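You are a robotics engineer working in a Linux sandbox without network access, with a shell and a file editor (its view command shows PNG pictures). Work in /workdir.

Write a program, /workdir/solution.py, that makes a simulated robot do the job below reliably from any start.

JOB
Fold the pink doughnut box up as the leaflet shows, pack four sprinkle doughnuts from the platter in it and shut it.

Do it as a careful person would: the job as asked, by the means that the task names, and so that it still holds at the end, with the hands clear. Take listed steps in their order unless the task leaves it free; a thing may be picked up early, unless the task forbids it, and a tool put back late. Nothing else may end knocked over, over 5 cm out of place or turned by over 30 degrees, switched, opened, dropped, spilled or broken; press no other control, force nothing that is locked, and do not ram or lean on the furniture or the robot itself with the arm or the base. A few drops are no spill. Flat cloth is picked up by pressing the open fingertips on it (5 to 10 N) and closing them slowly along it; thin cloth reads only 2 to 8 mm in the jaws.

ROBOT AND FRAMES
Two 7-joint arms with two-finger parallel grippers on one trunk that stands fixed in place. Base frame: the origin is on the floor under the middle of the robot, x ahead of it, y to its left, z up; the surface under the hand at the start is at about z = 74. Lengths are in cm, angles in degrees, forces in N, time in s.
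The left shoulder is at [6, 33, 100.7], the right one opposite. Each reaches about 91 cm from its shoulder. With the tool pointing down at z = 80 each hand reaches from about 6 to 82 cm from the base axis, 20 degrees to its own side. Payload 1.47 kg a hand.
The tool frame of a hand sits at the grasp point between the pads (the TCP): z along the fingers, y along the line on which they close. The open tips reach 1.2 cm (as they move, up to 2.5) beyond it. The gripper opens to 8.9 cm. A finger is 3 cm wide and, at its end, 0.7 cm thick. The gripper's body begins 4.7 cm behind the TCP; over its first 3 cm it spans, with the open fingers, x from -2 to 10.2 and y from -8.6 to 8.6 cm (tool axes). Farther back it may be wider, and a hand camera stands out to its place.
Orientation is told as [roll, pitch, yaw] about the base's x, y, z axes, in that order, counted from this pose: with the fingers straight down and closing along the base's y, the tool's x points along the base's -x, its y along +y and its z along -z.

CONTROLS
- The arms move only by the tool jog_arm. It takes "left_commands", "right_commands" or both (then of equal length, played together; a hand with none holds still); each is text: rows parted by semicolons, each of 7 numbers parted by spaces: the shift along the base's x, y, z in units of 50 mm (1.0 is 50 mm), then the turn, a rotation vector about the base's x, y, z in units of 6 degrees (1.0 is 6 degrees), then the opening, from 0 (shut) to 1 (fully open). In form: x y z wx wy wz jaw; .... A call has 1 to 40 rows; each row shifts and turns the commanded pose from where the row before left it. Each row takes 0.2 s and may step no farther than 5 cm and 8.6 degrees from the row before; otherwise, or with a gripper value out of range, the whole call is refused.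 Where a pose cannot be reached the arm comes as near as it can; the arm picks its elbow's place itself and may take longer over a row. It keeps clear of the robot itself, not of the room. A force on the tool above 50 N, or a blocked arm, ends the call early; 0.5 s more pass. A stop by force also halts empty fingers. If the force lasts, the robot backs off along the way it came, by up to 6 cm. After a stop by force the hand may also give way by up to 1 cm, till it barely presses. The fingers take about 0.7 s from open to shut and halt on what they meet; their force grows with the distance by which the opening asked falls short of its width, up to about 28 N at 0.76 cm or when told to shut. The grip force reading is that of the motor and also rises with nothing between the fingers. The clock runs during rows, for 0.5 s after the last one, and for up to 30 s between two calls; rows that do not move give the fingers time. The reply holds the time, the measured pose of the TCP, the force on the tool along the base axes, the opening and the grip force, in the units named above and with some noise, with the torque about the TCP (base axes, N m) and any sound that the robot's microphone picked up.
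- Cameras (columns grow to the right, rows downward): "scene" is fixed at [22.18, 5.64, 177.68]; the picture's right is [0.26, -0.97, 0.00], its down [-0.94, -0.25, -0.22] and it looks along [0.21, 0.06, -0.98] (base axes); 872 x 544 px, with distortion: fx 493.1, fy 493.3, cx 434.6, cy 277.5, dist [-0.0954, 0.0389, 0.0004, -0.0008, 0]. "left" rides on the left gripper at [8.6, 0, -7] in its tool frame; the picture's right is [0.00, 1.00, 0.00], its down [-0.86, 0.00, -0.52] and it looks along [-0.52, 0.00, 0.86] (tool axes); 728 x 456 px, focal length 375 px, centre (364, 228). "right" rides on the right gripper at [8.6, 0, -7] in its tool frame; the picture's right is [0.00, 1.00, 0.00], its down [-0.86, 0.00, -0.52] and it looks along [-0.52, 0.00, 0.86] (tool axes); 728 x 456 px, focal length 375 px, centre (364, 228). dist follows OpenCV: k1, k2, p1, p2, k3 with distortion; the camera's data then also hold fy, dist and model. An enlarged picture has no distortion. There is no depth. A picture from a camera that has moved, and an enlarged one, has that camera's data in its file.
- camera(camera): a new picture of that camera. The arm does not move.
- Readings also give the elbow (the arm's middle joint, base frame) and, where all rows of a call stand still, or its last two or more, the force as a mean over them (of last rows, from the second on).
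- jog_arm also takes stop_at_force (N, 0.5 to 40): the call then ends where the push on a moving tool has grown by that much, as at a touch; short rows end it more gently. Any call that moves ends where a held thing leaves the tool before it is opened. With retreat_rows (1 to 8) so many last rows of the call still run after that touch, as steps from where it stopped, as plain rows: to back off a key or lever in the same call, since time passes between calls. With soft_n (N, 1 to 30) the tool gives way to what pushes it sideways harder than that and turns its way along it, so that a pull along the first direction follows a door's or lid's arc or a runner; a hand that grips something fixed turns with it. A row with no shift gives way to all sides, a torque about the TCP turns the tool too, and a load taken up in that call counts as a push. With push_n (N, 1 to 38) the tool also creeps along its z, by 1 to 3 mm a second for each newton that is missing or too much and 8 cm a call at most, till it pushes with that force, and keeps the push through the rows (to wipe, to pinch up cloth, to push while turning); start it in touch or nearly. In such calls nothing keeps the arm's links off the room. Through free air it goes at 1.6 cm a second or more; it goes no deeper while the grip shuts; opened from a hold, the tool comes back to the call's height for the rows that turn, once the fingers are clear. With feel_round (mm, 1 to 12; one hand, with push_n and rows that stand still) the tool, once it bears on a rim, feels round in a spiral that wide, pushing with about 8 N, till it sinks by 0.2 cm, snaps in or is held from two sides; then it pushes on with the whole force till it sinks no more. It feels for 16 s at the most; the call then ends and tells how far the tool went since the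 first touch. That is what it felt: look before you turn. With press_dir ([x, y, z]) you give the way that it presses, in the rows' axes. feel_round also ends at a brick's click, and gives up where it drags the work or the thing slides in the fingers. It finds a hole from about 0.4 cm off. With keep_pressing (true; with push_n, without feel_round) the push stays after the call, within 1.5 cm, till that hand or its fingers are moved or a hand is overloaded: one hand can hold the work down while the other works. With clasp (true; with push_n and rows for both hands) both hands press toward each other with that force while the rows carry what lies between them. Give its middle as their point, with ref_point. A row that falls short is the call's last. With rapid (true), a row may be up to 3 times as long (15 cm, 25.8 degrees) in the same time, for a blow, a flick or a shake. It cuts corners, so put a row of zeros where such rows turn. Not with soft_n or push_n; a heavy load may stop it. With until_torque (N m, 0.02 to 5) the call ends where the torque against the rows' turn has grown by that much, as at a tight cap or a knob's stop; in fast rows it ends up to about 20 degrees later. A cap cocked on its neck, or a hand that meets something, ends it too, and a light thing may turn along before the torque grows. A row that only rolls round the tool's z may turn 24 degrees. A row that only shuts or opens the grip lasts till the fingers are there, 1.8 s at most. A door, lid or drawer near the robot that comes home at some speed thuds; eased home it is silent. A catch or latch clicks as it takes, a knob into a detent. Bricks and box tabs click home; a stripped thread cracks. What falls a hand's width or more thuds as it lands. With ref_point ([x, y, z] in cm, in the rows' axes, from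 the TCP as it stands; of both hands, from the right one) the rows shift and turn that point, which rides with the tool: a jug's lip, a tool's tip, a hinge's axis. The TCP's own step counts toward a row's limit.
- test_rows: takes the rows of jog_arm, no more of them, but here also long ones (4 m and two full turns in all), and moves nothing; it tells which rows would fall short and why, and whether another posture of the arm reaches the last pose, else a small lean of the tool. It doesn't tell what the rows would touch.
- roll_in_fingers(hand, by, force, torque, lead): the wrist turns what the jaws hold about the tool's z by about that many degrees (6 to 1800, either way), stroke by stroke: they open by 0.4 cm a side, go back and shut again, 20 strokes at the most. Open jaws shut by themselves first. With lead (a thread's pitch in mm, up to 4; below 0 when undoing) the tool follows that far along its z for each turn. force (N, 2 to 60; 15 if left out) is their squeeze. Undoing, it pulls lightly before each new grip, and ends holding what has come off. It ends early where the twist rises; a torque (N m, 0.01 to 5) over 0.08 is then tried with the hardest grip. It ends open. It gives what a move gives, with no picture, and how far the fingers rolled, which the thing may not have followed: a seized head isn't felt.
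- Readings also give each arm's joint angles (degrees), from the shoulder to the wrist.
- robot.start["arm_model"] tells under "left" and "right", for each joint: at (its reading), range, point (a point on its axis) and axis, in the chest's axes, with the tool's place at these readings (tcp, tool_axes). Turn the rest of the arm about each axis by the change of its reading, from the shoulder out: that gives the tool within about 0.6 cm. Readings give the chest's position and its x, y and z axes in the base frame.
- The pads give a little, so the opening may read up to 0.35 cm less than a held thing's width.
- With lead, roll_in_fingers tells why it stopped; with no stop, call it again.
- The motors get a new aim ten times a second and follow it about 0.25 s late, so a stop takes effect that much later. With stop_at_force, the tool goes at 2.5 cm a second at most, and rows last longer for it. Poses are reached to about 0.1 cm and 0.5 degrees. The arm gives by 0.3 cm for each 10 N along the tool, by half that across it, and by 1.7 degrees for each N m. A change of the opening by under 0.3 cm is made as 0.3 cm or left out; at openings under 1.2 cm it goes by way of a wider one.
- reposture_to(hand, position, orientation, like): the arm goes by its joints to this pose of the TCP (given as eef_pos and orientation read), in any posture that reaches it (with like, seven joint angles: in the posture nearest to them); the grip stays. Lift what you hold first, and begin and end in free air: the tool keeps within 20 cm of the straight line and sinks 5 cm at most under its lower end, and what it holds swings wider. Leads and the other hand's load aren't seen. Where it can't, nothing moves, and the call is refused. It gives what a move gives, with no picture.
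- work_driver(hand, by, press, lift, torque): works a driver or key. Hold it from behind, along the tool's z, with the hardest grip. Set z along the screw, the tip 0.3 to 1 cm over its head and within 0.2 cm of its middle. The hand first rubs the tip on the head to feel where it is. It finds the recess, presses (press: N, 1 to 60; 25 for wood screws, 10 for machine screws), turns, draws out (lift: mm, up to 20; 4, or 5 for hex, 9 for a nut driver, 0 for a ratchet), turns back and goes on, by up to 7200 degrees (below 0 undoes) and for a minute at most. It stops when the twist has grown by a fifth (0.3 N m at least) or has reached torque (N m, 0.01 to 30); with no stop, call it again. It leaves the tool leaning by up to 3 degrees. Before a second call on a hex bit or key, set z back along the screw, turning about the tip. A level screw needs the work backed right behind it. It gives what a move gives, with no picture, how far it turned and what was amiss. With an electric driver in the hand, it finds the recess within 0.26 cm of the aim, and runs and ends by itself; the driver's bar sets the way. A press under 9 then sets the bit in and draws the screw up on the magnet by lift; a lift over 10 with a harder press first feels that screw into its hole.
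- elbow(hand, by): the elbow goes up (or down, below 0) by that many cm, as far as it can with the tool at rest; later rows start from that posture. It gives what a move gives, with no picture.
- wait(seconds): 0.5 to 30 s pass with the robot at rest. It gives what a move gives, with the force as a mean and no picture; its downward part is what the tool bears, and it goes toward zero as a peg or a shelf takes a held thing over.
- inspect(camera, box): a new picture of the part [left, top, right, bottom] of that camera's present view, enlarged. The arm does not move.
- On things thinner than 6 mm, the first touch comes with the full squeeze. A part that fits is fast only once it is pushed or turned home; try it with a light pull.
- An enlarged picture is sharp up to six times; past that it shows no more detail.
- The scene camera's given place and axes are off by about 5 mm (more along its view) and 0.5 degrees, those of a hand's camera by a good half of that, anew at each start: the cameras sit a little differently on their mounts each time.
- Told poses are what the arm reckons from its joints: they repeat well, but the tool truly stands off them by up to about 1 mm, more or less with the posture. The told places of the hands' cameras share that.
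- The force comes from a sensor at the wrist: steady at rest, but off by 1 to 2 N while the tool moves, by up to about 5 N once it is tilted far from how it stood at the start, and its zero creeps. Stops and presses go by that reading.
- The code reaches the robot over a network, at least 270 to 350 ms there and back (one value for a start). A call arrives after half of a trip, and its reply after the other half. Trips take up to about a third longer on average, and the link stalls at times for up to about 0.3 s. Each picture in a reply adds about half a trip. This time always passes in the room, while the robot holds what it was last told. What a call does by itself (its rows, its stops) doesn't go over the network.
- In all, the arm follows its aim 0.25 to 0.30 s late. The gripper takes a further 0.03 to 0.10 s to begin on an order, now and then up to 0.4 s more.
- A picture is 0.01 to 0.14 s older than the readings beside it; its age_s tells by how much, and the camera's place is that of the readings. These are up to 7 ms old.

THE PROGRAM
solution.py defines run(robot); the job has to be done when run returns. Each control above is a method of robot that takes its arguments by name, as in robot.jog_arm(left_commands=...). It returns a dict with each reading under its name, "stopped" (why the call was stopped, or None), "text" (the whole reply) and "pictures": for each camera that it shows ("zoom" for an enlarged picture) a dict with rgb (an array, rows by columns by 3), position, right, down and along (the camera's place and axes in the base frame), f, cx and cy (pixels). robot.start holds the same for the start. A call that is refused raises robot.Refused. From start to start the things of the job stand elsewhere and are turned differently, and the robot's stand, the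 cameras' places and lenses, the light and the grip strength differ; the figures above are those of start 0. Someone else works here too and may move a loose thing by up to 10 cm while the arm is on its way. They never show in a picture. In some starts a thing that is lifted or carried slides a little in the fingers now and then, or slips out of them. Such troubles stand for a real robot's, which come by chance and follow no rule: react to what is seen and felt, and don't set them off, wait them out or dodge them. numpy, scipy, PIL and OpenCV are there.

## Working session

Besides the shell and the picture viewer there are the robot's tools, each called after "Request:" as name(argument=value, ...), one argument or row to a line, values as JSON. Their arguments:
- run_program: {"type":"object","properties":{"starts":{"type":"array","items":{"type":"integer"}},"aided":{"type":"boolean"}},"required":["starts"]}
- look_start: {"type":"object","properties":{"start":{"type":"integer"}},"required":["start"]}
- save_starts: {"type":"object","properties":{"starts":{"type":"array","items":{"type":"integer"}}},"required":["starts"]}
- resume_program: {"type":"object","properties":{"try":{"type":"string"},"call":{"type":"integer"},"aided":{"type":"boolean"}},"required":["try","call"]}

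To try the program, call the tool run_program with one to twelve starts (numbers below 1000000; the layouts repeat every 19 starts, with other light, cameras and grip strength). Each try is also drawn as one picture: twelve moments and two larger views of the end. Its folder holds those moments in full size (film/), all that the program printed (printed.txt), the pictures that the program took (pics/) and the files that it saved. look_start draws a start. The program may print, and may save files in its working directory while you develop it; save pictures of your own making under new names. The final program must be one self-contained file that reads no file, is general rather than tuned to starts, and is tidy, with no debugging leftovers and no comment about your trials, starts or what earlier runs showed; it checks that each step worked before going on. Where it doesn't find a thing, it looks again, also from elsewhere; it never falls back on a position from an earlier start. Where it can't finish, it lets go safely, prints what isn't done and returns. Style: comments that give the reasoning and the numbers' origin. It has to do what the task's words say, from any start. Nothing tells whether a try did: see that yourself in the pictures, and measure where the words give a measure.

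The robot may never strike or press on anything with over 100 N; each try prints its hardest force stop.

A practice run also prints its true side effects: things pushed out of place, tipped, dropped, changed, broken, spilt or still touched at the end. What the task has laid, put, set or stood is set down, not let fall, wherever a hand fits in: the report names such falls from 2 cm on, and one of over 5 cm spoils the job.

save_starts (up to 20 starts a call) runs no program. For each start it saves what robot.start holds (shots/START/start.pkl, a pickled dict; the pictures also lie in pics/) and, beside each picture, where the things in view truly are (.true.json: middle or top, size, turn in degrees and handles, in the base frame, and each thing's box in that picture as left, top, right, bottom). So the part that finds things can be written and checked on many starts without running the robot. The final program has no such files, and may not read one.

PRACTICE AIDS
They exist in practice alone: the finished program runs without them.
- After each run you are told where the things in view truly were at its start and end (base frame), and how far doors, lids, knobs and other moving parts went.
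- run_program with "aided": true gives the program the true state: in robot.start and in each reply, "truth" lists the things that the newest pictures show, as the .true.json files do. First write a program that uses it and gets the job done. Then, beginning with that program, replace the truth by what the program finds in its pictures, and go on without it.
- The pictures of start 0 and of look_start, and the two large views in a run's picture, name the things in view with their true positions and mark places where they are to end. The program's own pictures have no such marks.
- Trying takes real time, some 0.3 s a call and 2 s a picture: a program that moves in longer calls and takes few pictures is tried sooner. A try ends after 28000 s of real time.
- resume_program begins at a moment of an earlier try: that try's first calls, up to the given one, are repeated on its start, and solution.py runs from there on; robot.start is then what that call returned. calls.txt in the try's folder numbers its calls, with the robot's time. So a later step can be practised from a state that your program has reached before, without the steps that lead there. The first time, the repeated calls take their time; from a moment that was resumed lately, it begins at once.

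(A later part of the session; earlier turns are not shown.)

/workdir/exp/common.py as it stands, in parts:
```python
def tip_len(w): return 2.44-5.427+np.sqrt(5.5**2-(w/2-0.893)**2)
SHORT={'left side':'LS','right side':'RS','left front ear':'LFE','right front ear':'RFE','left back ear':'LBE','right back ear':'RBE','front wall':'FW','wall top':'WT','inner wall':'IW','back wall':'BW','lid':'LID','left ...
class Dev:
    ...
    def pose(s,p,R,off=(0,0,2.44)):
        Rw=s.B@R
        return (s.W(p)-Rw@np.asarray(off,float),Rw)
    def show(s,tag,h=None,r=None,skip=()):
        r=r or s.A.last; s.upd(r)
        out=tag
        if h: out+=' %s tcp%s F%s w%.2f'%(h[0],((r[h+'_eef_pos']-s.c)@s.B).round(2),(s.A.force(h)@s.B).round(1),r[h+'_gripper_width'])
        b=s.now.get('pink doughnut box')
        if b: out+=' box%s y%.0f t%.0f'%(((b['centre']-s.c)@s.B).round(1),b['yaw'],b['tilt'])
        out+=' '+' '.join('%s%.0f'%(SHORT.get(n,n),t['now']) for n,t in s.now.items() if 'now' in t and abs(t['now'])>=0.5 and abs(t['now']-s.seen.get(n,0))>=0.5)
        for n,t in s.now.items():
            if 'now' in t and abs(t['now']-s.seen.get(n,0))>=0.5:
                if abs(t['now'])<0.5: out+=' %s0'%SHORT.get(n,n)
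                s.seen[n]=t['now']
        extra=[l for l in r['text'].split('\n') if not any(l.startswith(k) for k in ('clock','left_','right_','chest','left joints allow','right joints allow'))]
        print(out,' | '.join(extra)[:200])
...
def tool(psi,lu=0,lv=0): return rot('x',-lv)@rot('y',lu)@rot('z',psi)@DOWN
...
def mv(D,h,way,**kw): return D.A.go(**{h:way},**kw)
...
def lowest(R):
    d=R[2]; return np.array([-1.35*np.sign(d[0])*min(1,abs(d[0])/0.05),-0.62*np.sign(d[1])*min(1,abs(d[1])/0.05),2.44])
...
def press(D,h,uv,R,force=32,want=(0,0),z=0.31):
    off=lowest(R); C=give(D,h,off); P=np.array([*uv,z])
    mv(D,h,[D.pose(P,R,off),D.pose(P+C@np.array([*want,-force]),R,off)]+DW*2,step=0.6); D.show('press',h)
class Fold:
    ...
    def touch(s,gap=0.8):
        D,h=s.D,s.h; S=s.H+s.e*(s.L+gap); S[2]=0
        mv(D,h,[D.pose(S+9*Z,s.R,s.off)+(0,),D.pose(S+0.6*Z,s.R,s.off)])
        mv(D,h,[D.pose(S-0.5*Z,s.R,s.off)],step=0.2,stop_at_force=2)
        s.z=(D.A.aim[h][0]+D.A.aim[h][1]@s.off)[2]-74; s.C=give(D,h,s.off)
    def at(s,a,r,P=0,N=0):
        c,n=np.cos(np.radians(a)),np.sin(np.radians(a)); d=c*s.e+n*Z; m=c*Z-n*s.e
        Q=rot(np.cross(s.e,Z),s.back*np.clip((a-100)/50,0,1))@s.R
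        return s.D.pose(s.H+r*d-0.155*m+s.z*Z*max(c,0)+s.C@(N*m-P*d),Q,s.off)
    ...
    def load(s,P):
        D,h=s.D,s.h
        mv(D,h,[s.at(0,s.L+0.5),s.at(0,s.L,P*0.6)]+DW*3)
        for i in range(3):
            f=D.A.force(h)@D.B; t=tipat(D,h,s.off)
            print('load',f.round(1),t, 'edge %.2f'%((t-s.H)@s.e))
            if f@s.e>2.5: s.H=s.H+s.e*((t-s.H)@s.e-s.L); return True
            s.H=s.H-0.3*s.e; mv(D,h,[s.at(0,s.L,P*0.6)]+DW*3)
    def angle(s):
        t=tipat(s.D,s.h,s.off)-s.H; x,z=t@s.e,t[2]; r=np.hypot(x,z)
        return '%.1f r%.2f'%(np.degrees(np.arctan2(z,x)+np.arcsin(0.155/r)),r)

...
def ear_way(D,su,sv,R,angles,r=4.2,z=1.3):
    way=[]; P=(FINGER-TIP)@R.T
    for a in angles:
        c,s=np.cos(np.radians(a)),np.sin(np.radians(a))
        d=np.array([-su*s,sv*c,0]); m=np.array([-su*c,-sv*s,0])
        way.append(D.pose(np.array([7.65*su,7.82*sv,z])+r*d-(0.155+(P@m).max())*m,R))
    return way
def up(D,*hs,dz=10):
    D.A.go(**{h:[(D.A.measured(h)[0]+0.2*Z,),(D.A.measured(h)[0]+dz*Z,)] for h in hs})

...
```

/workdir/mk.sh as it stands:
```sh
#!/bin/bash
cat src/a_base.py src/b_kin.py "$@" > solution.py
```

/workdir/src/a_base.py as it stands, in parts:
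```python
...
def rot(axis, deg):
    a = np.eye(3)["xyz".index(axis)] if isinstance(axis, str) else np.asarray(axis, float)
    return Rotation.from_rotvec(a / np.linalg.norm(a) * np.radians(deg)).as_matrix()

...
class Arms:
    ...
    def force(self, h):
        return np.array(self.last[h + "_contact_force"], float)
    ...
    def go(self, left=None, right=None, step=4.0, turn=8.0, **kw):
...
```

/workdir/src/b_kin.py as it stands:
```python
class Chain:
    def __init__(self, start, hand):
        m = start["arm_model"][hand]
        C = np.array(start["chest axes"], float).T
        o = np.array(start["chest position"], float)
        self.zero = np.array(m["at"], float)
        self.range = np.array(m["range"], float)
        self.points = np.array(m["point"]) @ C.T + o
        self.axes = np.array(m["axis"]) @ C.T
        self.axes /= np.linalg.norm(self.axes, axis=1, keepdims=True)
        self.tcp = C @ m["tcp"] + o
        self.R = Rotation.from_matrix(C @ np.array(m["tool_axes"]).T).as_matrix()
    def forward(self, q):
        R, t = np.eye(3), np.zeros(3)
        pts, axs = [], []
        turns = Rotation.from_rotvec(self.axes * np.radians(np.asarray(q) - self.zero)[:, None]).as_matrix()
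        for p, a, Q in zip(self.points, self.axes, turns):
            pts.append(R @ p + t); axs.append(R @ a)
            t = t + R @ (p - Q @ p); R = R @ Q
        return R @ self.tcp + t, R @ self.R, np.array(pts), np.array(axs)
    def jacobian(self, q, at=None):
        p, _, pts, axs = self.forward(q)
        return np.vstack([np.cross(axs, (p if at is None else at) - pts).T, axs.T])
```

Request:
resume_program(
  try="040_start3",
  call=160,
  aided=true,
)

```text
start 3: the program ran to its end; ended at 365 s after 5 calls; force stops 0; side effects: none; picture: runs/041_start3/film.png
truly, at the start (base frame, cm): pink doughnut box middle [44.5, 15.9, 74.1], turned 9.0 degrees; sprinkle doughnut middle [40.2, -16.9, 75.7], turned -81.0 degrees; pink doughnut box inside top [44.5, 16.1, 74.3], turned 9.0 degrees; sprinkle doughnut middle [50.7, -20.0, 75.7], turned -11.0 degrees; sprinkle doughnut middle [43.9, -23.6, 75.7], turned 59.0 degrees; sprinkle doughnut middle [47.1, -13.1, 75.7], turned -151.0 degrees; pink doughnut box front wall middle [46.2, 5.3, 74.1], turned to -0.0 degrees (shut 90.0, open 0.0); pink doughnut box wall top middle [46.7, 2.5, 74.1], turned to -0.0 degrees (shut 90.0, open 0.0); pink doughnut box left side middle [34.5, 14.3, 74.1], turned to -0.0 degrees (shut 90.0, open 0.0); pink doughnut box right side middle [54.6, 17.5, 74.1], turned to -0.0 degrees (shut 90.0, open 0.0); pink doughnut box left front ear middle [36.1, 3.7, 74.1], turned to -0.0 degrees (shut 90.0, open 0.0); pink doughnut box right front ear middle [56.3, 6.9, 74.1], turned to -0.0 degrees (shut 90.0, open 0.0); pink doughnut box inner wall middle [47.1, -0.3, 74.1], turned to 0.0 degrees (shut 90.0, open 0.0); platter middle [45.5, -18.4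, 74.9], turned -151.0 degrees; pink doughnut box back wall middle [42.9, 26.5, 74.1], turned to -0.0 degrees (shut 90.0, open 0.0); pink doughnut box left back ear middle [32.8, 24.9, 74.1], turned to 0.0 degrees (shut 90.0, open 0.0)
truly, at the end (base frame, cm): pink doughnut box middle [45.2, 8.3, 74.2], turned 9.0 degrees; sprinkle doughnut middle [40.2, -16.9, 75.7], turned -81.0 degrees; sprinkle doughnut middle [50.7, -20.0, 75.7], turned -11.0 degrees; sprinkle doughnut middle [43.9, -23.6, 75.7], turned 59.0 degrees; sprinkle doughnut middle [47.1, -13.1, 75.7], turned -151.0 degrees; pink doughnut box right lid wing middle [48.8, 30.4, 76.1], turned to 91.6 degrees (shut 90.0, open 0.0); pink doughnut box left lid wing middle [32.7, 27.8, 74.2], turned to 0.1 degrees (shut 90.0, open 0.0); pink doughnut box lid middle [41.8, 28.9, 74.1], turned to 0.0 degrees (shut 90.0, open 0.0); pink doughnut box back wall middle [43.5, 18.9, 74.2], turned to -0.0 degrees (shut 90.0, open 0.0); pink doughnut box lid flap middle [40.3, 38.5, 74.2], turned to 0.1 degrees (shut 90.0, open 0.0); pink doughnut box right back ear middle [48.6, 17.4, 76.7], turned to 77.2 degrees (shut 90.0, open 0.0); pink doughnut box left back ear middle [39.1, 15.8, 76.7], turned to 79.0 degrees (shut 90.0, open 0.0); pink doughnut box left side middle [37.7, 7.0, 76.7], turned to 90.9 degrees (shut 90.0, open 0.0); pink doughnut box right side middle [52.8, 9.5, 76.7], turned to 90.1 degrees (shut 90.0, open 0.0); pink doughnut box inner wall middle [46.4, 0.9, 76.7], turned to 86.7 degrees (shut 90.0, open 0.0); pink doughnut box right front ear middle [51.1, 1.3, 76.7], turned to 89.6 degrees (shut 90.0, open 0.0)
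truly, parts that move: pink doughnut box front wall turns from 90 (shut) to 0 (open) degrees: -0 at the start, -0 to 89.5 on the way, 89.5 at the end; pink doughnut box wall top turns from 90 (shut) to 0 (open) degrees: -0 at the start, -0 to 92.5 on the way, 92.5 at the end; pink doughnut box left side turns from 90 (shut) to 0 (open) degrees: -0 at the start, -0 to 90.9 on the way, 90.9 at the end; pink doughnut box right side turns from 90 (shut) to 0 (open) degrees: -0 at the start, -0 to 90.1 on the way, 90.1 at the end; pink doughnut box left front ear turns from 90 (shut) to 0 (open) degrees: -0 at the start, -0 to 89.6 on the way, 89.6 at the end; pink doughnut box right front ear turns from 90 (shut) to 0 (open) degrees: -0 at the start, -0 to 89.6 on the way, 89.6 at the end; pink doughnut box inner wall turns from 90 (shut) to 0 (open) degrees: 0 at the start, 0 to 86.7 on the way, 86.7 at the end; pink doughnut box back wall turns from 90 (shut) to 0 (open) degrees: -0 at the start, -0 to -0 on the way, -0 at the end
2.4] [55.9, 10.7, -13.8, 121.8, 36.5, 31.9, -152.9]
None
[-3.8, -48.6, -18.8, 165.7, 1.0, 63.4, 82.5] [63.1, 35.0, -28.3, 86.9, 47.0, 64.0, -13.3]
None
[-3.8, -48.6, -18.8, 165.7, 1.0, 63.4, 82.5] [62.4, 63.2, -20.8, 57.8, 51.4, 58.6, -3.6]
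None
[24.0, -20.9, -15.4, 177.5, 26.7, 20.1, 83.6] [62.5, 63.2, -20.8, 58.3, 51.4, 58.4, -3.7]
stopped in row 5 (left hand): the force on the tool changed by as much as was asked; the commanded pose now lies on the row's line, as far along as the tool got
[26.3, -19.0, -17.0, 177.4, 29.1, 18.1, 81.6] [62.5, 63.2, -20.8, 58.3, 51.4, 58.4, -3.7]
dict_keys(['stopped', 'text', 'clock', 'left_eef_pos', 'left_orientation', 'left_contact_force', 'left_wrist_torque', 'left_gripper_width', 'left_finger_force', 'left_joint angles', 'left_elbow', 'right_eef_pos', 'right_orientation', 'right_contact_force', 'right_wrist_torque', 'right_gripper_width', 'right_finger_force', 'right_joint angles', 'right_elbow', "right joints allow a turn about the tool's z of", 'chest position', 'chest axes', 'truth', 'pictures', 'arm_model'])
left {'at': [40.45, -6.88, -11.76, 121.27, -1.52, 65.4, -150.61], 'range': [[-175.0, 175.0], [-116.0, 118.0], [-175.0, 175.0], [-3.0, 181.0], [-175.0, 175.0], [-95.0, 178.0], [-175.0, 175.0]], 'point': [[6.0, 33.0, 0.0], [6.0, 33.0, 0.0], [3.33, 35.28, 29.09], [7.91, 32.78, 29.7], [37.96, 16.08, 22.53], [37.96, 16.08, 22.53], [44.59, 12.34, 12.84]], 'axis': [[0.0, 0.0, -1.0], [0.6488, 0.761, 0.0], [0.0911, -0.0777, -0.9928], [0.4812, 0.8763, -0.0244], [-0.7925, 0.4467, 0.4151], [0.4909, 0.8712, -0.0003], [-0.001, 0.0009, 1.0]], 'slides': [False, False, False, False, False, False, False], 'tcp': [44.6, 12.33, -2.14], 'tool_axes': [[-1.0, 0.0002, -0.001], [0.0002, 1.0, -0.0009], [0.001, -0.0009, -1.0]]}
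right {'at': [81.78, -26.8, -49.55, 122.72, -20.74, 76.3, -139.38], 'range': [[-175.0, 175.0], [-116.0, 118.0], [-175.0, 175.0], [-3.0, 181.0], [-175.0, 175.0], [-95.0, 178.0], [-175.0, 175.0]], 'point': [[6.0, -33.0, 0.0], [6.0, -33.0, 0.0], [4.11, -46.08, 26.15], [8.5, -43.64, 27.69], [36.86, -22.96, 26.64], [36.86, -22.96, 26.64], [42.65, -18.02, 16.95]], 'axis': [[0.0, 0.0, 1.0], [-0.9897, 0.143, 0.0], [-0.0645, -0.4463, 0.8926], [-0.545, 0.765, 0.3431], [0.7382, 0.6319, -0.2363], [-0.6505, 0.7595, -0.001], [0.0012, -0.0003, -1.0]], 'slides': [False, False, False, False, False, False, False], 'tcp': [42.66, -18.03, 1.97], 'tool_axes': [[-1.0, 0.0007, -0.0012], [0.0007, 1.0, -0.0003], [0.0012, -0.0003, -1.0]]}
```

```bash
cd /workdir
cat > exp/e23.py <<'EOF'
def lidpt(bw,lid,r):
    H=np.array([0,8.15,0.155]); d=lambda a: np.array([0,np.cos(np.radians(a)),np.sin(np.radians(a))])
    return H+5.1*d(bw)+r*d(bw+lid)-0.155*d(bw+lid+90)
def run(robot):
    D=Dev(robot); A=D.A
    RG=tool(-180,0,-35); og=lowest(RG)
    mv(D,'right',[D.pose([0,-8.2,14],RG,og),D.pose([0,-8.2,6.3],RG,og)])
    F=Fold(D,'left',(0,8.15),(0,1),20.55,tool(270,0,0),back=0); F.off=np.array([-1.5,0,2.44])
    F.touch(); press(D,'right',(0,-8.2),RG,18,z=5.4)
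    F.load(7); L=F.L
    mv(D,'left',[F.at(a,L,6,min(1,a/15)) for a in (0,.5,1,2,3,4,6,8,10,13,16,20,25,30)]+DW); D.show('30 '+F.angle(),'left')
    mv(D,'left',[F.at(a,L-.1-1.5*k,6*(1-k),1) for a,k in ((36,.1),(42,.2),(50,.4),(58,.6),(66,.8),(74,1),(82,1),(90,1))]+DW); D.show('90 '+F.angle(),'left')
    P=lambda lid,r,bw=90: D.pose(lidpt(bw,lid,r),F.R,F.off)
    for w in ((10,13.5),(20,13.5),(30,13),(40,12),(50,10),(60,8),(66,8),(70,8),(74,8),(78,8),(82,8),(86,8),(90,8),(92,8)):
        mv(D,'left',[P(*w)]+DW,step=1.5); D.show('%s %s'%(w,(A.force('right')@D.B).round(0)),'left')
    up(D,'left',dz=8); D.show('up'); up(D,'right',dz=8); D.show('up')
    robot.camera(camera='left')
EOF
./mk.sh exp/common.py exp/e23.py
```

```text
(no output)
```

Request:
resume_program(
  try="040_start3",
  call=186,
  aided=true,
)

```text
start 3: the program ran to its end; ended at 462 s after 24 calls; force stops 1, the hardest at 50 N; side effects: none; picture: runs/042_start3/film.png
truly, at the start (base frame, cm): pink doughnut box middle [44.5, 15.9, 74.1], turned 9.0 degrees; sprinkle doughnut middle [40.2, -16.9, 75.7], turned -81.0 degrees; pink doughnut box inside top [44.5, 16.1, 74.3], turned 9.0 degrees; sprinkle doughnut middle [50.7, -20.0, 75.7], turned -11.0 degrees; sprinkle doughnut middle [43.9, -23.6, 75.7], turned 59.0 degrees; sprinkle doughnut middle [47.1, -13.1, 75.7], turned -151.0 degrees; pink doughnut box front wall middle [46.2, 5.3, 74.1], turned to -0.0 degrees (shut 90.0, open 0.0); pink doughnut box wall top middle [46.7, 2.5, 74.1], turned to -0.0 degrees (shut 90.0, open 0.0); pink doughnut box left side middle [34.5, 14.3, 74.1], turned to -0.0 degrees (shut 90.0, open 0.0); pink doughnut box right side middle [54.6, 17.5, 74.1], turned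 to -0.0 degrees (shut 90.0, open 0.0); pink doughnut box left front ear middle [36.1, 3.7, 74.1], turned to -0.0 degrees (shut 90.0, open 0.0); pink doughnut box right front ear middle [56.3, 6.9, 74.1], turned to -0.0 degrees (shut 90.0, open 0.0); pink doughnut box inner wall middle [47.1, -0.3, 74.1], turned to 0.0 degrees (shut 90.0, open 0.0); platter middle [45.5, -18.4, 74.9], turned -151.0 degrees; pink doughnut box back wall middle [42.9, 26.5, 74.1], turned to -0.0 degrees (shut 90.0, open 0.0); pink doughnut box left back ear middle [32.8, 24.9, 74.1], turned to 0.0 degrees (shut 90.0, open 0.0)
truly, at the end (base frame, cm): pink doughnut box middle [45.0, 7.5, 74.2], turned 9.0 degrees; sprinkle doughnut middle [40.2, -16.9, 75.7], turned -81.0 degrees; pink doughnut box inside top [45.0, 7.6, 74.3], turned 9.0 degrees; sprinkle doughnut middle [50.7, -20.0, 75.7], turned -11.0 degrees; sprinkle doughnut middle [43.9, -23.6, 75.7], turned 59.0 degrees; sprinkle doughnut middle [47.1, -13.1, 75.7], turned -151.0 degrees; pink doughnut box wall top middle [46.3, -0.3, 79.2], turned to 92.4 degrees (shut 90.0, open 0.0); pink doughnut box front wall middle [46.3, -0.6, 76.7], turned to 89.5 degrees (shut 90.0, open 0.0); pink doughnut box inner wall middle [46.2, 0.1, 76.7], turned to 86.8 degrees (shut 90.0, open 0.0); pink doughnut box left front ear middle [41.6, -1.0, 76.7], turned to 89.6 degrees (shut 90.0, open 0.0); pink doughnut box right front ear middle [51.0, 0.5, 76.7], turned to 89.6 degrees (shut 90.0, open 0.0); pink doughnut box right side middle [52.6, 8.7, 76.7], turned to 89.6 degrees (shut 90.0, open 0.0); pink doughnut box left side middle [37.5, 6.2, 76.7], turned to 90.0 degrees (shut 90.0, open 0.0); pink doughnut box left back ear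 middle [38.9, 14.9, 76.7], turned to 79.2 degrees (shut 90.0, open 0.0); pink doughnut box right back ear middle [48.4, 16.6, 76.7], turned to 77.4 degrees (shut 90.0, open 0.0); pink doughnut box back wall middle [43.3, 18.1, 74.2], turned to -0.1 degrees (shut 90.0, open 0.0)
truly, parts that move: pink doughnut box front wall turns from 90 (shut) to 0 (open) degrees: -0 at the start, -0 to 90.2 on the way, 89.5 at the end; pink doughnut box wall top turns from 90 (shut) to 0 (open) degrees: -0 at the start, -0 to 92.5 on the way, 92.4 at the end; pink doughnut box left side turns from 90 (shut) to 0 (open) degrees: -0 at the start, -0 to 90.9 on the way, 90 at the end; pink doughnut box right side turns from 90 (shut) to 0 (open) degrees: -0 at the start, -0 to 90.1 on the way, 89.6 at the end; pink doughnut box left front ear turns from 90 (shut) to 0 (open) degrees: -0 at the start, -0 to 89.8 on the way, 89.6 at the end; pink doughnut box right front ear turns from 90 (shut) to 0 (open) degrees: -0 at the start, -0 to 89.6 on the way, 89.6 at the end; pink doughnut box inner wall turns from 90 (shut) to 0 (open) degrees: 0 at the start, 0 to 86.8 on the way, 86.8 at the end; pink doughnut box back wall turns from 90 (shut) to 0 (open) degrees: -0 at the start, -0.2 to -0 on the way, -0.1 at the end
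CK93 WT92 FW89 IW87 LFE90 RW92 LW92 LS91 RS90 stops so far: 1, the hardest at 50 N
load [-0.3  2.9  0.2] [ 0.04 28.61  0.03] edge 20.46
30 30.3 r20.30 l tcp[-0.07 27.16 12.73] F[0.3 2.  0.1] w0.00 box[-0.  -0.2  0.4] y9 t1 FW90 LID19 LS90 RS90 stops so far: 1, the hardest at 50 N
90 90.2 r19.01 l tcp[-0.04  9.64 21.6 ] F[0.  0.1 0.1] w0.00 box[-0.  -0.2  0.2] y9 t0 FW90 LBE79 RBE78 stops so far: 1, the hardest at 50 N
(10, 13.5) [ 1. -0. 13.] l tcp[-0.04  7.47 21.08] F[-0.1  0.   0.2] w0.00 box[-0.  -0.2  0.2] y9 t0  stops so far: 1, the hardest at 50 N
(20, 13.5) [ 1. -0. 13.] l tcp[-2.000e-02  5.130e+00  2.042e+01] F[-0.1  0.1  0. ] w0.00 box[-0.  -0.1  0.2] y9 t0  stops so far: 1, the hardest at 50 N
(30, 13) [ 1. -0. 13.] l tcp[-0.04  3.24 19.08] F[ 0.1 -0.  -0.1] w0.00 box[-0.  -0.1  0.2] y9 t0  stops so far: 1, the hardest at 50 N
(40, 12) [ 0. -0. 13.] l tcp[-1.000e-02  2.040e+00  1.698e+01] F[0.1 0.1 0.2] w0.00 box[-0.  -0.1  0.2] y9 t0  stops so far: 1, the hardest at 50 N
(50, 10) [ 0. -0. 13.] l tcp[ 0.07  2.11 14.3 ] F[ 0.1 -0.   0.2] w0.00 box[-0.  -0.1  0.2] y9 t0  stops so far: 1, the hardest at 50 N
(60, 8) [ 1. -0. 13.] l tcp[1.000e-02 2.820e+00 1.186e+01] F[-0.1 -0.1  0.1] w0.00 box[-0.  -0.1  0.2] y9 t0  stops so far: 1, the hardest at 50 N
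(66, 8) [ 0. -0. 13.] l tcp[-0.02  2.41 11.14] F[0.3 0.1 0.2] w0.00 box[-0.  -0.1  0.2] y9 t0  stops so far: 1, the hardest at 50 N
(70, 8) [ 1. -0. 13.] l tcp[ 0.03  2.14 10.59] F[ 0.2 -0.   0.3] w0.00 box[-0.  -0.1  0.2] y9 t0  stops so far: 1, the hardest at 50 N
(74, 8) [ 0. -0. 13.] l tcp[-1.000e-02  1.960e+00  1.009e+01] F[ 0.2 -0.1  0.3] w0.00 box[-0.  -0.1  0.2] y9 t0  stops so far: 1, the hardest at 50 N
(78, 8) [ 0. -0. 13.] l tcp[0.03 1.83 9.52] F[-0.1  0.1  0.1] w0.00 box[-0.  -0.1  0.2] y9 t0  stops so far: 1, the hardest at 50 N
(82, 8) [ 1. -0. 13.] l tcp[-0.03  1.71  9.01] F[ 0.2 -0.   0.2] w0.00 box[-0.  -0.1  0.2] y9 t0  stops so far: 1, the hardest at 50 N
(86, 8) [ 1.  0. 13.] l tcp[0.04 1.7  8.44] F[ 0.2 -0.1  0.3] w0.00 box[-0.  -0.1  0.2] y9 t0  stops so far: 1, the hardest at 50 N
(90, 8) [ 0. -0. 13.] l tcp[-0.03  1.61  7.83] F[ 0.4 -0.1  0.2] w0.00 box[-0.  -0.1  0.2] y9 t0  stops so far: 1, the hardest at 50 N
(92, 8) [ 0. -1. 13.] l tcp[-0.02  1.6   7.55] F[ 0.1 -0.2  0.1] w0.00 box[-0.  -0.1  0.2] y9 t0  stops so far: 1, the hardest at 50 N
up box[-0.  -0.1  0.2] y9 t0  stops so far: 1, the hardest at 50 N
up box[-0.  -0.1  0.2] y9 t0  stops so far: 1, the hardest at 50 N
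```

```bash
cd /workdir
sed -i "s/('clock','left_','right_','chest',/('clock','stops so','left_','right_','chest',/; s/^def tip_len/np.set_printoptions(suppress=True)\ndef tip_len/" exp/common.py
cat > exp/e23.py <<'EOF'
def lidpt(bw,lid,r):
    H=np.array([0,8.15,0.155]); d=lambda a: np.array([0,np.cos(np.radians(a)),np.sin(np.radians(a))])
    return H+5.1*d(bw)+r*d(bw+lid)-0.155*d(bw+lid+90)
def run(robot):
    D=Dev(robot); A=D.A
    RG=tool(-180,0,-35); og=lowest(RG)
    mv(D,'right',[D.pose([0,-8.2,14],RG,og),D.pose([0,-8.2,6.3],RG,og)]); press(D,'right',(0,-8.2),RG,18,z=5.4)
    H=np.array([0,8.15,0.155])
    def g(a,w,dz=0):
        Q=rot('x',a); return D.pose(H+Q@[0,20.4,1.6+dz],Q@tool(180))+(w/8.88,)
    mv(D,'left',[g(0,3,8),g(0,3),g(0,0)]+DW*3); D.show('grip','left')
    mv(D,'left',[g(a,0) for a in range(4,49,4)]+DW); D.show('48','left')
    mv(D,'left',[g(a,0) for a in range(44,16,-4)]+DW); D.show('20','left')
    mv(D,'left',[g(20,3),(None,),g(20,3,6)]); D.show('rel','left')
    off=np.array([-1.5,0,2.44])
    P=lambda bw,lid,r,lean: D.pose(lidpt(bw,lid,r),tool(270,0,lean),off)+(0,)
    mv(D,'left',[D.pose([0,33,16],tool(270,0,35),off)+(0,),D.pose([0,31,2.7],tool(270,0,35),off),P(8,0,13.4,35)]); D.show('under','left')
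    for w in ((20,0,13.4,35),(35,0,13.4,35),(50,0,13.4,30),(65,0,13.4,25),(80,0,13.4,20),(90,5,13.4,15),(90,20,13,15),(90,30,13,15),(90,40,12,15),(90,50,10,15),(90,60,8,15),(90,66,8,15),(90,70,8,15),(90,74,8,15),(90,78,8,15),(90,82,8,15),(90,86,8,15),(90,90,8,15),(90,92,8,15)):
        mv(D,'left',[P(*w)]+DW,step=1.5); D.show('%s %s %s'%(w[:2],(A.force('left')@D.B).round(1)[1:],(A.force('right')@D.B).round(0)[1:]))
    up(D,'left',dz=8); D.show('up'); up(D,'right',dz=8); D.show('up')
    robot.camera(camera='left')
EOF
./mk.sh exp/common.py exp/e23.py
```

```text
(no output)
```

Request:
resume_program(
  try="040_start3",
  call=186,
  aided=true,
)

```text
start 3: the program ran to its end; ended at 473 s after 29 calls; force stops 0; side effects: none; picture: runs/043_start3/film.png
truly, at the start (base frame, cm): pink doughnut box middle [44.5, 15.9, 74.1], turned 9.0 degrees; sprinkle doughnut middle [40.2, -16.9, 75.7], turned -81.0 degrees; pink doughnut box inside top [44.5, 16.1, 74.3], turned 9.0 degrees; sprinkle doughnut middle [50.7, -20.0, 75.7], turned -11.0 degrees; sprinkle doughnut middle [43.9, -23.6, 75.7], turned 59.0 degrees; sprinkle doughnut middle [47.1, -13.1, 75.7], turned -151.0 degrees; pink doughnut box front wall middle [46.2, 5.3, 74.1], turned to -0.0 degrees (shut 90.0, open 0.0); pink doughnut box wall top middle [46.7, 2.5, 74.1], turned to -0.0 degrees (shut 90.0, open 0.0); pink doughnut box left side middle [34.5, 14.3, 74.1], turned to -0.0 degrees (shut 90.0, open 0.0); pink doughnut box right side middle [54.6, 17.5, 74.1], turned to -0.0 degrees (shut 90.0, open 0.0); pink doughnut box left front ear middle [36.1, 3.7, 74.1], turned to -0.0 degrees (shut 90.0, open 0.0); pink doughnut box right front ear middle [56.3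, 6.9, 74.1], turned to -0.0 degrees (shut 90.0, open 0.0); pink doughnut box inner wall middle [47.1, -0.3, 74.1], turned to 0.0 degrees (shut 90.0, open 0.0); platter middle [45.5, -18.4, 74.9], turned -151.0 degrees; pink doughnut box back wall middle [42.9, 26.5, 74.1], turned to -0.0 degrees (shut 90.0, open 0.0); pink doughnut box left back ear middle [32.8, 24.9, 74.1], turned to 0.0 degrees (shut 90.0, open 0.0)
truly, at the end (base frame, cm): pink doughnut box middle [45.0, 7.6, 74.2], turned 9.0 degrees; sprinkle doughnut middle [40.2, -16.9, 75.7], turned -81.0 degrees; pink doughnut box inside top [44.9, 7.8, 74.4], turned 9.0 degrees; sprinkle doughnut middle [43.9, -23.6, 75.7], turned 59.0 degrees; sprinkle doughnut middle [47.1, -13.1, 75.7], turned -151.0 degrees; pink doughnut box wall top middle [46.2, -0.2, 79.2], turned to 92.4 degrees (shut 90.0, open 0.0); pink doughnut box front wall middle [46.3, -0.5, 76.7], turned to 89.5 degrees (shut 90.0, open 0.0); pink doughnut box inner wall middle [46.1, 0.2, 76.7], turned to 86.8 degrees (shut 90.0, open 0.0); pink doughnut box left front ear middle [41.5, -0.9, 76.7], turned to 89.6 degrees (shut 90.0, open 0.0); pink doughnut box right front ear middle [50.9, 0.6, 76.7], turned to 89.6 degrees (shut 90.0, open 0.0); pink doughnut box right back ear middle [48.5, 16.7, 76.8], turned to 77.5 degrees (shut 90.0, open 0.0); pink doughnut box left back ear middle [38.9, 15.1, 76.8], turned to 79.3 degrees (shut 90.0, open 0.0); pink doughnut box right side middle [52.5, 8.8, 76.8], turned to 89.6 degrees (shut 90.0, open 0.0); pink doughnut box left side middle [37.4, 6.4, 76.8], turned to 90.0 degrees (shut 90.0, open 0.0); pink doughnut box back wall middle [43.3, 18.2, 74.2], turned to -1.7 degrees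 (shut 90.0, open 0.0); pink doughnut box right lid wing middle [48.9, 28.2, 79.2], turned to 91.5 degrees (shut 90.0, open 0.0)
truly, parts that move: pink doughnut box front wall turns from 90 (shut) to 0 (open) degrees: -0 at the start, -0 to 90.5 on the way, 89.5 at the end; pink doughnut box wall top turns from 90 (shut) to 0 (open) degrees: -0 at the start, -0 to 92.5 on the way, 92.4 at the end; pink doughnut box left side turns from 90 (shut) to 0 (open) degrees: -0 at the start, -0 to 90 on the way, 90 at the end; pink doughnut box right side turns from 90 (shut) to 0 (open) degrees: -0 at the start, -0 to 90.1 on the way, 89.6 at the end; pink doughnut box left front ear turns from 90 (shut) to 0 (open) degrees: -0 at the start, -0 to 89.6 on the way, 89.6 at the end; pink doughnut box right front ear turns from 90 (shut) to 0 (open) degrees: -0 at the start, -0 to 89.6 on the way, 89.6 at the end; pink doughnut box inner wall turns from 90 (shut) to 0 (open) degrees: 0 at the start, 0 to 86.8 on the way, 86.8 at the end; pink doughnut box back wall turns from 90 (shut) to 0 (open) degrees: -0 at the start, -2.2 to 13 on the way, -1.7 at the end
press r tcp[-0.06 -9.17  7.52] F[ 2.9  1.4 11.4] w0.00 box[0.  0.  0.3] y9 t1 WT92 FW89 IW87 RS90 TUCK93 RW92 LW92 RBE77 BW-1 
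grip l tcp[-0.02 28.5   4.27] F[ 0.1 -0.3  0.3] w0.33 box[0.  0.  0.3] y9 t1 TUCK91 
48 l tcp[-0.01 18.73 18.04] F[0.8 2.3 0. ] w0.33 box[-0.  -0.1  0.8] y9 t4 TUCK84 FW90 LID37 RS90 BW13 
20 l tcp[ 0.01 25.86 11.  ] F[ 0.2 -0.8 -0.6] w0.29 box[-0.  -0.1  0.5] y9 t2 TUCK88 FW90 LID17 BW3 
rel l tcp[-0.04 23.81 16.62] F[ 0.   0.1 -0.4] w3.00 box[0.  0.  0.2] y9 t0 LID10 BW-2 
under l tcp[ 0.03 29.14  3.77] F[-0.3  0.7  0.9] w0.00 box[-0.  -0.1  0.2] y9 t0 LID16 BW1 
(20, 0) [0.8 0.4] [-0. 12.] box[-0.  -0.1  0.3] y9 t1 LID22 BW5 
(35, 0) [0.9 0.4] [-2. 13.] box[-0.  -0.1  0.6] y9 t3 FW90 LID29 BW9 
(50, 0) [0.9 0.2] [-4. 14.] box[-0.  -0.1  0.9] y9 t5 LID40 BW13 
(65, 0) [ 1.  -0.1] [-5. 13.] box[-0.  -0.1  1. ] y9 t6 LID57 
(80, 0) [0.  0.4] [ 1. 12.] box[0.  0.  0.2] y9 t1 FW89 TUCK89 LID25 BW-2 
(90, 5) [-0.1  0.6] [ 1. 12.] box[0.  0.  0.2] y9 t1  
(90, 20) [-0.   0.5] [ 1. 12.] box[0.  0.  0.2] y9 t1  
(90, 30) [0.2 0.4] [ 0. 12.] box[0.  0.  0.2] y9 t1  
(90, 40) [0.2 0.6] [ 0. 12.] box[0.  0.  0.2] y9 t1  
(90, 50) [-0.   0.3] [ 1. 12.] box[0.  0.  0.2] y9 t1  
(90, 60) [-0.1  0.5] [ 0. 12.] box[0.  0.  0.2] y9 t1  
(90, 66) [-0.   0.4] [ 0. 12.] box[0.  0.  0.2] y9 t1  
(90, 70) [0.1 0.5] [ 0. 12.] box[0.  0.  0.2] y9 t1  
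(90, 74) [-0.1  0.5] [ 0. 12.] box[0.  0.  0.2] y9 t1  
(90, 78) [-0.2  0.5] [ 0. 12.] box[0.  0.  0.2] y9 t1  
(90, 82) [-0.   0.4] [ 0. 12.] box[0.  0.  0.2] y9 t1  
(90, 86) [0.1 0.6] [ 0. 12.] box[0.  0.  0.2] y9 t1  
(90, 90) [-0.   0.7] [ 0. 12.] box[0.  0.  0.2] y9 t1  
(90, 92) [-0.1  0.5] [-0. 12.] box[0.  0.  0.2] y9 t1  
up box[0.  0.  0.2] y9 t0  
up box[0.  0.  0.2] y9 t0 BW-2
```

```bash
cd /workdir
python3 - <<'EOF'
s=open('exp/e23.py').read()
s=s.replace("""    H=np.array([0,8.15,0.155])
    def g(""","""    RW=tool(90,0,5)
    for su in (-1,1):
        w=ear_way(D,su,1,RW,[50])[0]
        mv(D,'left',[(w[0]+9*Z,w[1]),w]+ear_way(D,su,1,RW,list(range(65,170,15))+[170])+DW*2+ear_way(D,su,1,RW,range(170,55,-15))); up(D,'left',dz=9); D.show('ear')
    mv(D,'left',[D.pose([0,28,12],tool(180))])
    H=np.array([0,8.15,0.155])
    def g(""")
open('exp/e23.py','w').write(s)
EOF
./mk.sh exp/common.py exp/e23.py
```

```text
(no output)
```

Request:
resume_program(
  try="040_start3",
  call=186,
  aided=true,
)

```text
start 3: the program ran to its end; ended at 493 s after 34 calls; force stops 1, the hardest at 55 N; side effects: doughnut box lid is still touched; picture: runs/044_start3/film.png
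truly, at the start (base frame, cm): pink doughnut box middle [44.5, 15.9, 74.1], turned 9.0 degrees; sprinkle doughnut middle [40.2, -16.9, 75.7], turned -81.0 degrees; pink doughnut box inside top [44.5, 16.1, 74.3], turned 9.0 degrees; sprinkle doughnut middle [50.7, -20.0, 75.7], turned -11.0 degrees; sprinkle doughnut middle [43.9, -23.6, 75.7], turned 59.0 degrees; sprinkle doughnut middle [47.1, -13.1, 75.7], turned -151.0 degrees; pink doughnut box front wall middle [46.2, 5.3, 74.1], turned to -0.0 degrees (shut 90.0, open 0.0); pink doughnut box wall top middle [46.7, 2.5, 74.1], turned to -0.0 degrees (shut 90.0, open 0.0); pink doughnut box left side middle [34.5, 14.3, 74.1], turned to -0.0 degrees (shut 90.0, open 0.0); pink doughnut box right side middle [54.6, 17.5, 74.1], turned to -0.0 degrees (shut 90.0, open 0.0); pink doughnut box left front ear middle [36.1, 3.7, 74.1], turned to -0.0 degrees (shut 90.0, open 0.0); pink doughnut box right front ear middle [56.3, 6.9, 74.1], turned to -0.0 degrees (shut 90.0, open 0.0); pink doughnut box inner wall middle [47.1, -0.3, 74.1], turned to 0.0 degrees (shut 90.0, open 0.0); platter middle [45.5, -18.4, 74.9], turned -151.0 degrees; pink doughnut box back wall middle [42.9, 26.5, 74.1], turned to -0.0 degrees (shut 90.0, open 0.0); pink doughnut box left back ear middle [32.8, 24.9, 74.1], turned to 0.0 degrees (shut 90.0, open 0.0)
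truly, at the end (base frame, cm): pink doughnut box middle [45.3, 7.3, 74.2], turned 7.0 degrees; sprinkle doughnut middle [40.2, -16.9, 75.7], turned -81.0 degrees; pink doughnut box inside top [45.3, 7.5, 74.3], turned 7.0 degrees; sprinkle doughnut middle [43.9, -23.6, 75.7], turned 59.0 degrees; sprinkle doughnut middle [47.1, -13.1, 75.7], turned -151.0 degrees; pink doughnut box lid flap middle [45.6, 4.9, 89.4], turned to 80.6 degrees (shut 90.0, open 0.0); pink doughnut box lid middle [44.8, 11.7, 84.8], turned to 56.9 degrees (shut 90.0, open 0.0); pink doughnut box wall top middle [46.2, -0.5, 79.2], turned to 92.3 degrees (shut 90.0, open 0.0); pink doughnut box right lid wing middle [52.1, 10.9, 83.7], turned to 91.5 degrees (shut 90.0, open 0.0); pink doughnut box left lid wing middle [37.9, 9.2, 83.7], turned to 91.4 degrees (shut 90.0, open 0.0); pink doughnut box front wall middle [46.3, -0.8, 76.7], turned to 89.5 degrees (shut 90.0, open 0.0); pink doughnut box inner wall middle [46.2, -0.1, 76.7], turned to 86.9 degrees (shut 90.0, open 0.0); pink doughnut box right front ear middle [50.9, 0.1, 76.7], turned to 89.6 degrees (shut 90.0, open 0.0); pink doughnut box back wall middle [44.3, 16.1, 76.6], turned to 74.8 degrees (shut 90.0, open 0.0); pink doughnut box right back ear middle [49.2, 15.7, 76.7], turned to 88.7 degrees (shut 90.0, open 0.0); pink doughnut box left back ear middle [39.7, 14.6, 76.7], turned to 89.0 degrees (shut 90.0, open 0.0)
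truly, parts that move: pink doughnut box front wall turns from 90 (shut) to 0 (open) degrees: -0 at the start, -0 to 90.5 on the way, 89.5 at the end; pink doughnut box wall top turns from 90 (shut) to 0 (open) degrees: -0 at the start, -0 to 92.5 on the way, 92.3 at the end; pink doughnut box left side turns from 90 (shut) to 0 (open) degrees: -0 at the start, -0 to -0 on the way, -0 at the end; pink doughnut box right side turns from 90 (shut) to 0 (open) degrees: -0 at the start, -0 to 90.1 on the way, 90.1 at the end; pink doughnut box left front ear turns from 90 (shut) to 0 (open) degrees: -0 at the start, -0 to -0 on the way, -0 at the end; pink doughnut box right front ear turns from 90 (shut) to 0 (open) degrees: -0 at the start, -0 to 89.6 on the way, 89.6 at the end; pink doughnut box inner wall turns from 90 (shut) to 0 (open) degrees: 0 at the start, 0 to 86.9 on the way, 86.9 at the end; pink doughnut box back wall turns from 90 (shut) to 0 (open) degrees: -0 at the start, -1.4 to 90.7 on the way, 74.8 at the end
press r tcp[-0.06 -9.17  7.52] F[ 2.9  1.4 11.4] w0.00 box[0.  0.  0.3] y9 t1 WT92 FW89 IW87 RS90 TUCK93 RW92 LW92 RBE77 BW-1 
ear box[-0.  -0.1  0.2] y9 t1 BW-1 
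ear box[-0.  -0.1  0.2] y9 t0 RBE87 
grip l tcp[-0.02 28.46  4.24] F[ 0.3 -1.8  0.2] w0.33 box[-0.  -0.1  0.2] y9 t0 TUCK90 BW0 
48 l tcp[ 0.02 18.77 18.09] F[-0.5  2.9  0.4] w0.33 box[-0.  -0.1  0.3] y9 t1 TUCK87 LID16 BW34 
20 l tcp[ 0.01 25.89 10.99] F[ 0.3  0.2 -0.3] w0.33 box[-0.  -0.1  0.2] y9 t1 TUCK89 LID4 BW16 
rel l tcp[-0.03 23.85 16.68] F[ 0.1  0.1 -0.1] w3.00 box[-0.  -0.1  0.2] y9 t0 BW7 LID0 
under l tcp[-0.04 29.13  3.79] F[-0.1  0.7  0.7] w0.00 box[-0.  -0.1  0.2] y9 t0 LID2 BW12 
(20, 0) [0.5 0.7] [-0. 13.] box[-0.  -0.1  0.2] y9 t1 LID5 BW19 
(35, 0) [0.9 0.3] [-2. 14.] box[-0.  -0.1  0.5] y9 t3 FW90 LID9 BW26 
(50, 0) [0.7 0.3] [-2. 14.] box[-0.  -0.1  0.7] y9 t4 LID13 BW35 
(65, 0) [0.8 0.4] [-3. 14.] box[-0.  -0.1  0.7] y9 t4 BW50 RBE87 
(80, 0) [0.9 0.3] [-2. 14.] box[-0.  -0.1  0.7] y9 t4 BW66 RBE88 
(90, 5) [0.6 0.2] [-1. 14.] box[-0.  -0.1  0.6] y9 t3 LID12 BW82 RBE89 
(90, 20) [0.8 0.7] [-0. 13.] box[-0.  -0.1  0.3] y9 t1 FW90 LID18 BW90 RBE90 
(90, 30) [0.7 0.7] [-1. 13.] box[-0.  -0.1  0.3] y9 t1 LID28 
(90, 40) [0.5 1.5] [ 1. 13.] box[0.  0.  0.2] y9 t0 LID39 
(90, 50) [0.5 1.5] [ 1. 13.] box[0.  0.  0.2] y9 t0 LID49 
(90, 60) [0.6 1.7] [ 1. 13.] box[-0.  -0.1  0.1] y9 t0 LID59 
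(90, 66) [0.4 1.6] [ 1. 13.] box[-0.  -0.1  0.1] y9 t0 LID65 
(90, 70) [ 7. 11.] [ 1. 12.] box[-0.  -0.1  0.1] y9 t0  
(90, 74) [11.9 18.8] [-3. 11.] box[ 0.2 -0.1  0.1] y9 t0 LID66 TUCK87 RBE91 
(90, 78) [14.3 24.7] [-7.  8.] box[ 0.2 -0.1  0.1] y9 t0 LID67 TUCK83 RBE93 
(90, 82) [18.9 35.8] [-8.  7.] box[ 0.2 -0.1  0.1] y9 t0 RBE95 
(90, 86) [0.3 1. ] [ 0. -0.] box[ 0.3 -0.2  0.1] y6 t0 LID73 TUCK81 RBE92 stopped in row 2 (left hand): the force on the tool passed its limit at 55 N (the readings are from after the stop); the commanded pose is now the measured one
(90, 90) [ 9.9 38.2] [-2. -3.] box[ 0.3 -0.4  0.1] y6 t0 LID74 RBE90 
(90, 92) [11.8 45.1] [-3. -4.] box[ 0.3 -0.4  0.1] y6 t0  
up box[ 0.3 -0.2  0.1] y7 t0 TUCK81 LID57 BW75 RBE89 
up box[ 0.2 -0.3  0.1] y7 t0
```

```bash
cd /workdir
cat > exp/e24.py <<'EOF'
def lidpt(bw,lid,r):
    H=np.array([0,8.15,0.155]); d=lambda a: np.array([0,np.cos(np.radians(a)),np.sin(np.radians(a))])
    return H+5.1*d(bw)+r*d(bw+lid)-0.155*d(bw+lid+90)
def run(robot):
    D=Dev(robot); A=D.A
    RG=tool(-180,0,-35); oi=np.array([0,-0.62,2.44])
    G=lambda v,z: D.pose([0,v,z],RG,oi)
    print(RG@oi-RG@TIP)
    def P(lid,r,lean=10):
        off=np.array([-1.5 if 90-lid>lean else 1.5,0,2.44])
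        return D.pose(lidpt(90,lid,r if off[0]<0 else r-3),tool(270,0,lean),off)+(0,)
    def sh(t): D.show('%s %s %s'%(t,(A.force('left')@D.B).round(1),(A.force('right')@D.B).round(1)))
    mv(D,'right',[G(-7.3,7),G(-10,7)]); sh('away')
    for w in ((60,9),(66,9),(71,9)): mv(D,'left',[P(*w)]+DW,step=1); sh(w)
    mv(D,'right',[G(-6.7,7)]+DW,step=0.7); sh('push')
    A.go(left=[P(76,9)]+DW,right=[G(-6.9,7)]+DW,step=0.5); sh(76)
    mv(D,'right',[G(-12,7.5)]); sh('away')
    for w in ((80,9),(84,10),(87,11),(89,12),(90,13),(91,14),(92,15),(93,15)): mv(D,'left',[P(*w)]+DW,step=0.6); sh(w)
    up(D,'left',dz=8); D.show('up'); A.last=robot.wait(seconds=5); D.show('wait')
    robot.camera(camera='left')
EOF
./mk.sh exp/common.py exp/e24.py
```

```text
(no output)
```

Request:
resume_program(
  try="044_start3",
  call=208,
  aided=true,
)

```text
start 3: the program ran to its end; ended at 507 s after 18 calls; force stops 0; side effects: doughnut box flap is still touched; picture: runs/045_start3/film.png
truly, at the start (base frame, cm): pink doughnut box middle [44.5, 15.9, 74.1], turned 9.0 degrees; sprinkle doughnut middle [40.2, -16.9, 75.7], turned -81.0 degrees; pink doughnut box inside top [44.5, 16.1, 74.3], turned 9.0 degrees; sprinkle doughnut middle [50.7, -20.0, 75.7], turned -11.0 degrees; sprinkle doughnut middle [43.9, -23.6, 75.7], turned 59.0 degrees; sprinkle doughnut middle [47.1, -13.1, 75.7], turned -151.0 degrees; pink doughnut box front wall middle [46.2, 5.3, 74.1], turned to -0.0 degrees (shut 90.0, open 0.0); pink doughnut box wall top middle [46.7, 2.5, 74.1], turned to -0.0 degrees (shut 90.0, open 0.0); pink doughnut box left side middle [34.5, 14.3, 74.1], turned to -0.0 degrees (shut 90.0, open 0.0); pink doughnut box right side middle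 [54.6, 17.5, 74.1], turned to -0.0 degrees (shut 90.0, open 0.0); pink doughnut box left front ear middle [36.1, 3.7, 74.1], turned to -0.0 degrees (shut 90.0, open 0.0); pink doughnut box right front ear middle [56.3, 6.9, 74.1], turned to -0.0 degrees (shut 90.0, open 0.0); pink doughnut box inner wall middle [47.1, -0.3, 74.1], turned to 0.0 degrees (shut 90.0, open 0.0); platter middle [45.5, -18.4, 74.9], turned -151.0 degrees; pink doughnut box back wall middle [42.9, 26.5, 74.1], turned to -0.0 degrees (shut 90.0, open 0.0); pink doughnut box left back ear middle [32.8, 24.9, 74.1], turned to 0.0 degrees (shut 90.0, open 0.0)
truly, at the end (base frame, cm): pink doughnut box middle [45.8, 2.6, 74.1], turned 9.0 degrees; sprinkle doughnut middle [40.2, -16.9, 75.7], turned -81.0 degrees; sprinkle doughnut middle [43.9, -23.6, 75.7], turned 59.0 degrees; sprinkle doughnut middle [47.1, -13.1, 75.7], turned -151.0 degrees; pink doughnut box lid flap middle [46.8, -3.7, 82.6], turned to 92.8 degrees (shut 90.0, open 0.0); pink doughnut box wall top middle [47.0, -5.2, 79.2], turned to 92.4 degrees (shut 90.0, open 0.0); pink doughnut box front wall middle [47.0, -5.5, 76.7], turned to 89.5 degrees (shut 90.0, open 0.0); pink doughnut box inner wall middle [46.9, -4.8, 76.7], turned to 86.8 degrees (shut 90.0, open 0.0); pink doughnut box right front ear middle [51.6, -4.4, 76.7], turned to 89.6 degrees (shut 90.0, open 0.0); pink doughnut box lid middle [45.5, 3.9, 81.9], turned to 74.0 degrees (shut 90.0, open 0.0); pink doughnut box left lid wing middle [38.6, 1.8, 80.2], turned to 91.4 degrees (shut 90.0, open 0.0); pink doughnut box right lid wing middle [52.8, 4.1, 80.2], turned to 91.5 degrees (shut 90.0, open 0.0); pink doughnut box left side middle [38.2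, 1.4, 76.7], turned to 90.9 degrees (shut 90.0, open 0.0); pink doughnut box right side middle [53.3, 3.8, 76.7], turned to 90.1 degrees (shut 90.0, open 0.0); platter middle [45.5, -18.4, 74.9], turned -151.0 degrees; pink doughnut box back wall middle [44.5, 10.8, 76.7], turned to 85.4 degrees (shut 90.0, open 0.0)
truly, parts that move: pink doughnut box front wall turns from 90 (shut) to 0 (open) degrees: -0 at the start, -0 to 90.5 on the way, 89.5 at the end; pink doughnut box wall top turns from 90 (shut) to 0 (open) degrees: -0 at the start, -0 to 92.5 on the way, 92.4 at the end; pink doughnut box left side turns from 90 (shut) to 0 (open) degrees: -0 at the start, -0 to 90.9 on the way, 90.9 at the end; pink doughnut box right side turns from 90 (shut) to 0 (open) degrees: -0 at the start, -0 to 90.1 on the way, 90.1 at the end; pink doughnut box left front ear turns from 90 (shut) to 0 (open) degrees: -0 at the start, -0 to -0 on the way, -0 at the end; pink doughnut box right front ear turns from 90 (shut) to 0 (open) degrees: -0 at the start, -0 to 89.6 on the way, 89.6 at the end; pink doughnut box inner wall turns from 90 (shut) to 0 (open) degrees: 0 at the start, 0 to 86.8 on the way, 86.8 at the end; pink doughnut box back wall turns from 90 (shut) to 0 (open) degrees: -0 at the start, -1.4 to 90.5 on the way, 85.4 at the end
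[-0.          0.50787427  0.35561739]
away [0.1 0.4 1.5] [ 0.2  0.1 -0.3] box[-0.  -0.1  0.1] y9 t0 LID48 WT92 FW90 IW87 TUCK89 RW92 LW91 BW90 RBE90 RS90 
(60, 9) [-0.  -0.2  1.6] [ 0.   0.3 -0.2] box[-0.  -0.2  0.1] y9 t0 LID59 
(66, 9) [-0.2  0.   1.3] [ 0.   0.3 -0.3] box[ 0.1 -0.3  0.1] y9 t0 LID65 
(71, 9) [0.5 0.2 1.2] [ 0.4  0.4 -0.3] box[-0.1 -0.5  0.1] y9 t0 LID69 
push [-0.1  0.5  1.8] [-0.2 -0.4 -0.2] box[-0.1 -0.5  0.1] y9 t0 TUCK112 
76 [-0.6  1.3  3.1] [ 0.4 -1.1 -1.3] box[ 0.  -0.5  0.1] y9 t0 LID74 
away [0.  0.3 1.3] [0.4 0.3 0.1] box[ 0.  -0.5  0.1] y9 t0 LID75 TUCK97 
(80, 9) [0.2 0.1 1.1] [ 0.4  0.2 -0.1] box[ 0.  -0.6  0.1] y9 t0 LID79 TUCK97 
(84, 10) [-0.   0.4  1.7] [0.1 0.1 0.1] box[-0.  -1.5  0.1] y9 t0 LID81 TUCK96 
(87, 11) [0.1 0.1 1.1] [ 0.1  0.2 -0.2] box[ 0.  -2.4  0.1] y9 t0 LID85 TUCK94 
(89, 12) [ 0.1 -0.1  1.5] [ 0.3 -0.  -0.2] box[-0.  -3.2  0.1] y9 t0 LID88 TUCK93 
(90, 13) [0.4 0.2 1.4] [0.2 0.1 0. ] box[ 0.1 -4.2  0.1] y9 t0 LID89 
(91, 14) [-0.4 -0.2  1.3] [ 0.1  0.1 -0.5] box[-0.  -4.8  0.1] y9 t0 LID92 
(92, 15) [0.5 1.3 3. ] [0.3 0.1 0. ] box[-0.  -5.2  0.1] y9 t0  
(93, 15) [-1.   2.3  6.8] [0.2 0.1 0. ] box[-0.  -5.2  0.1] y9 t0  
up box[ 0.  -5.1  0.1] y9 t0 LID74 BW85 
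wait box[ 0.  -5.1  0.1] y9 t0
```

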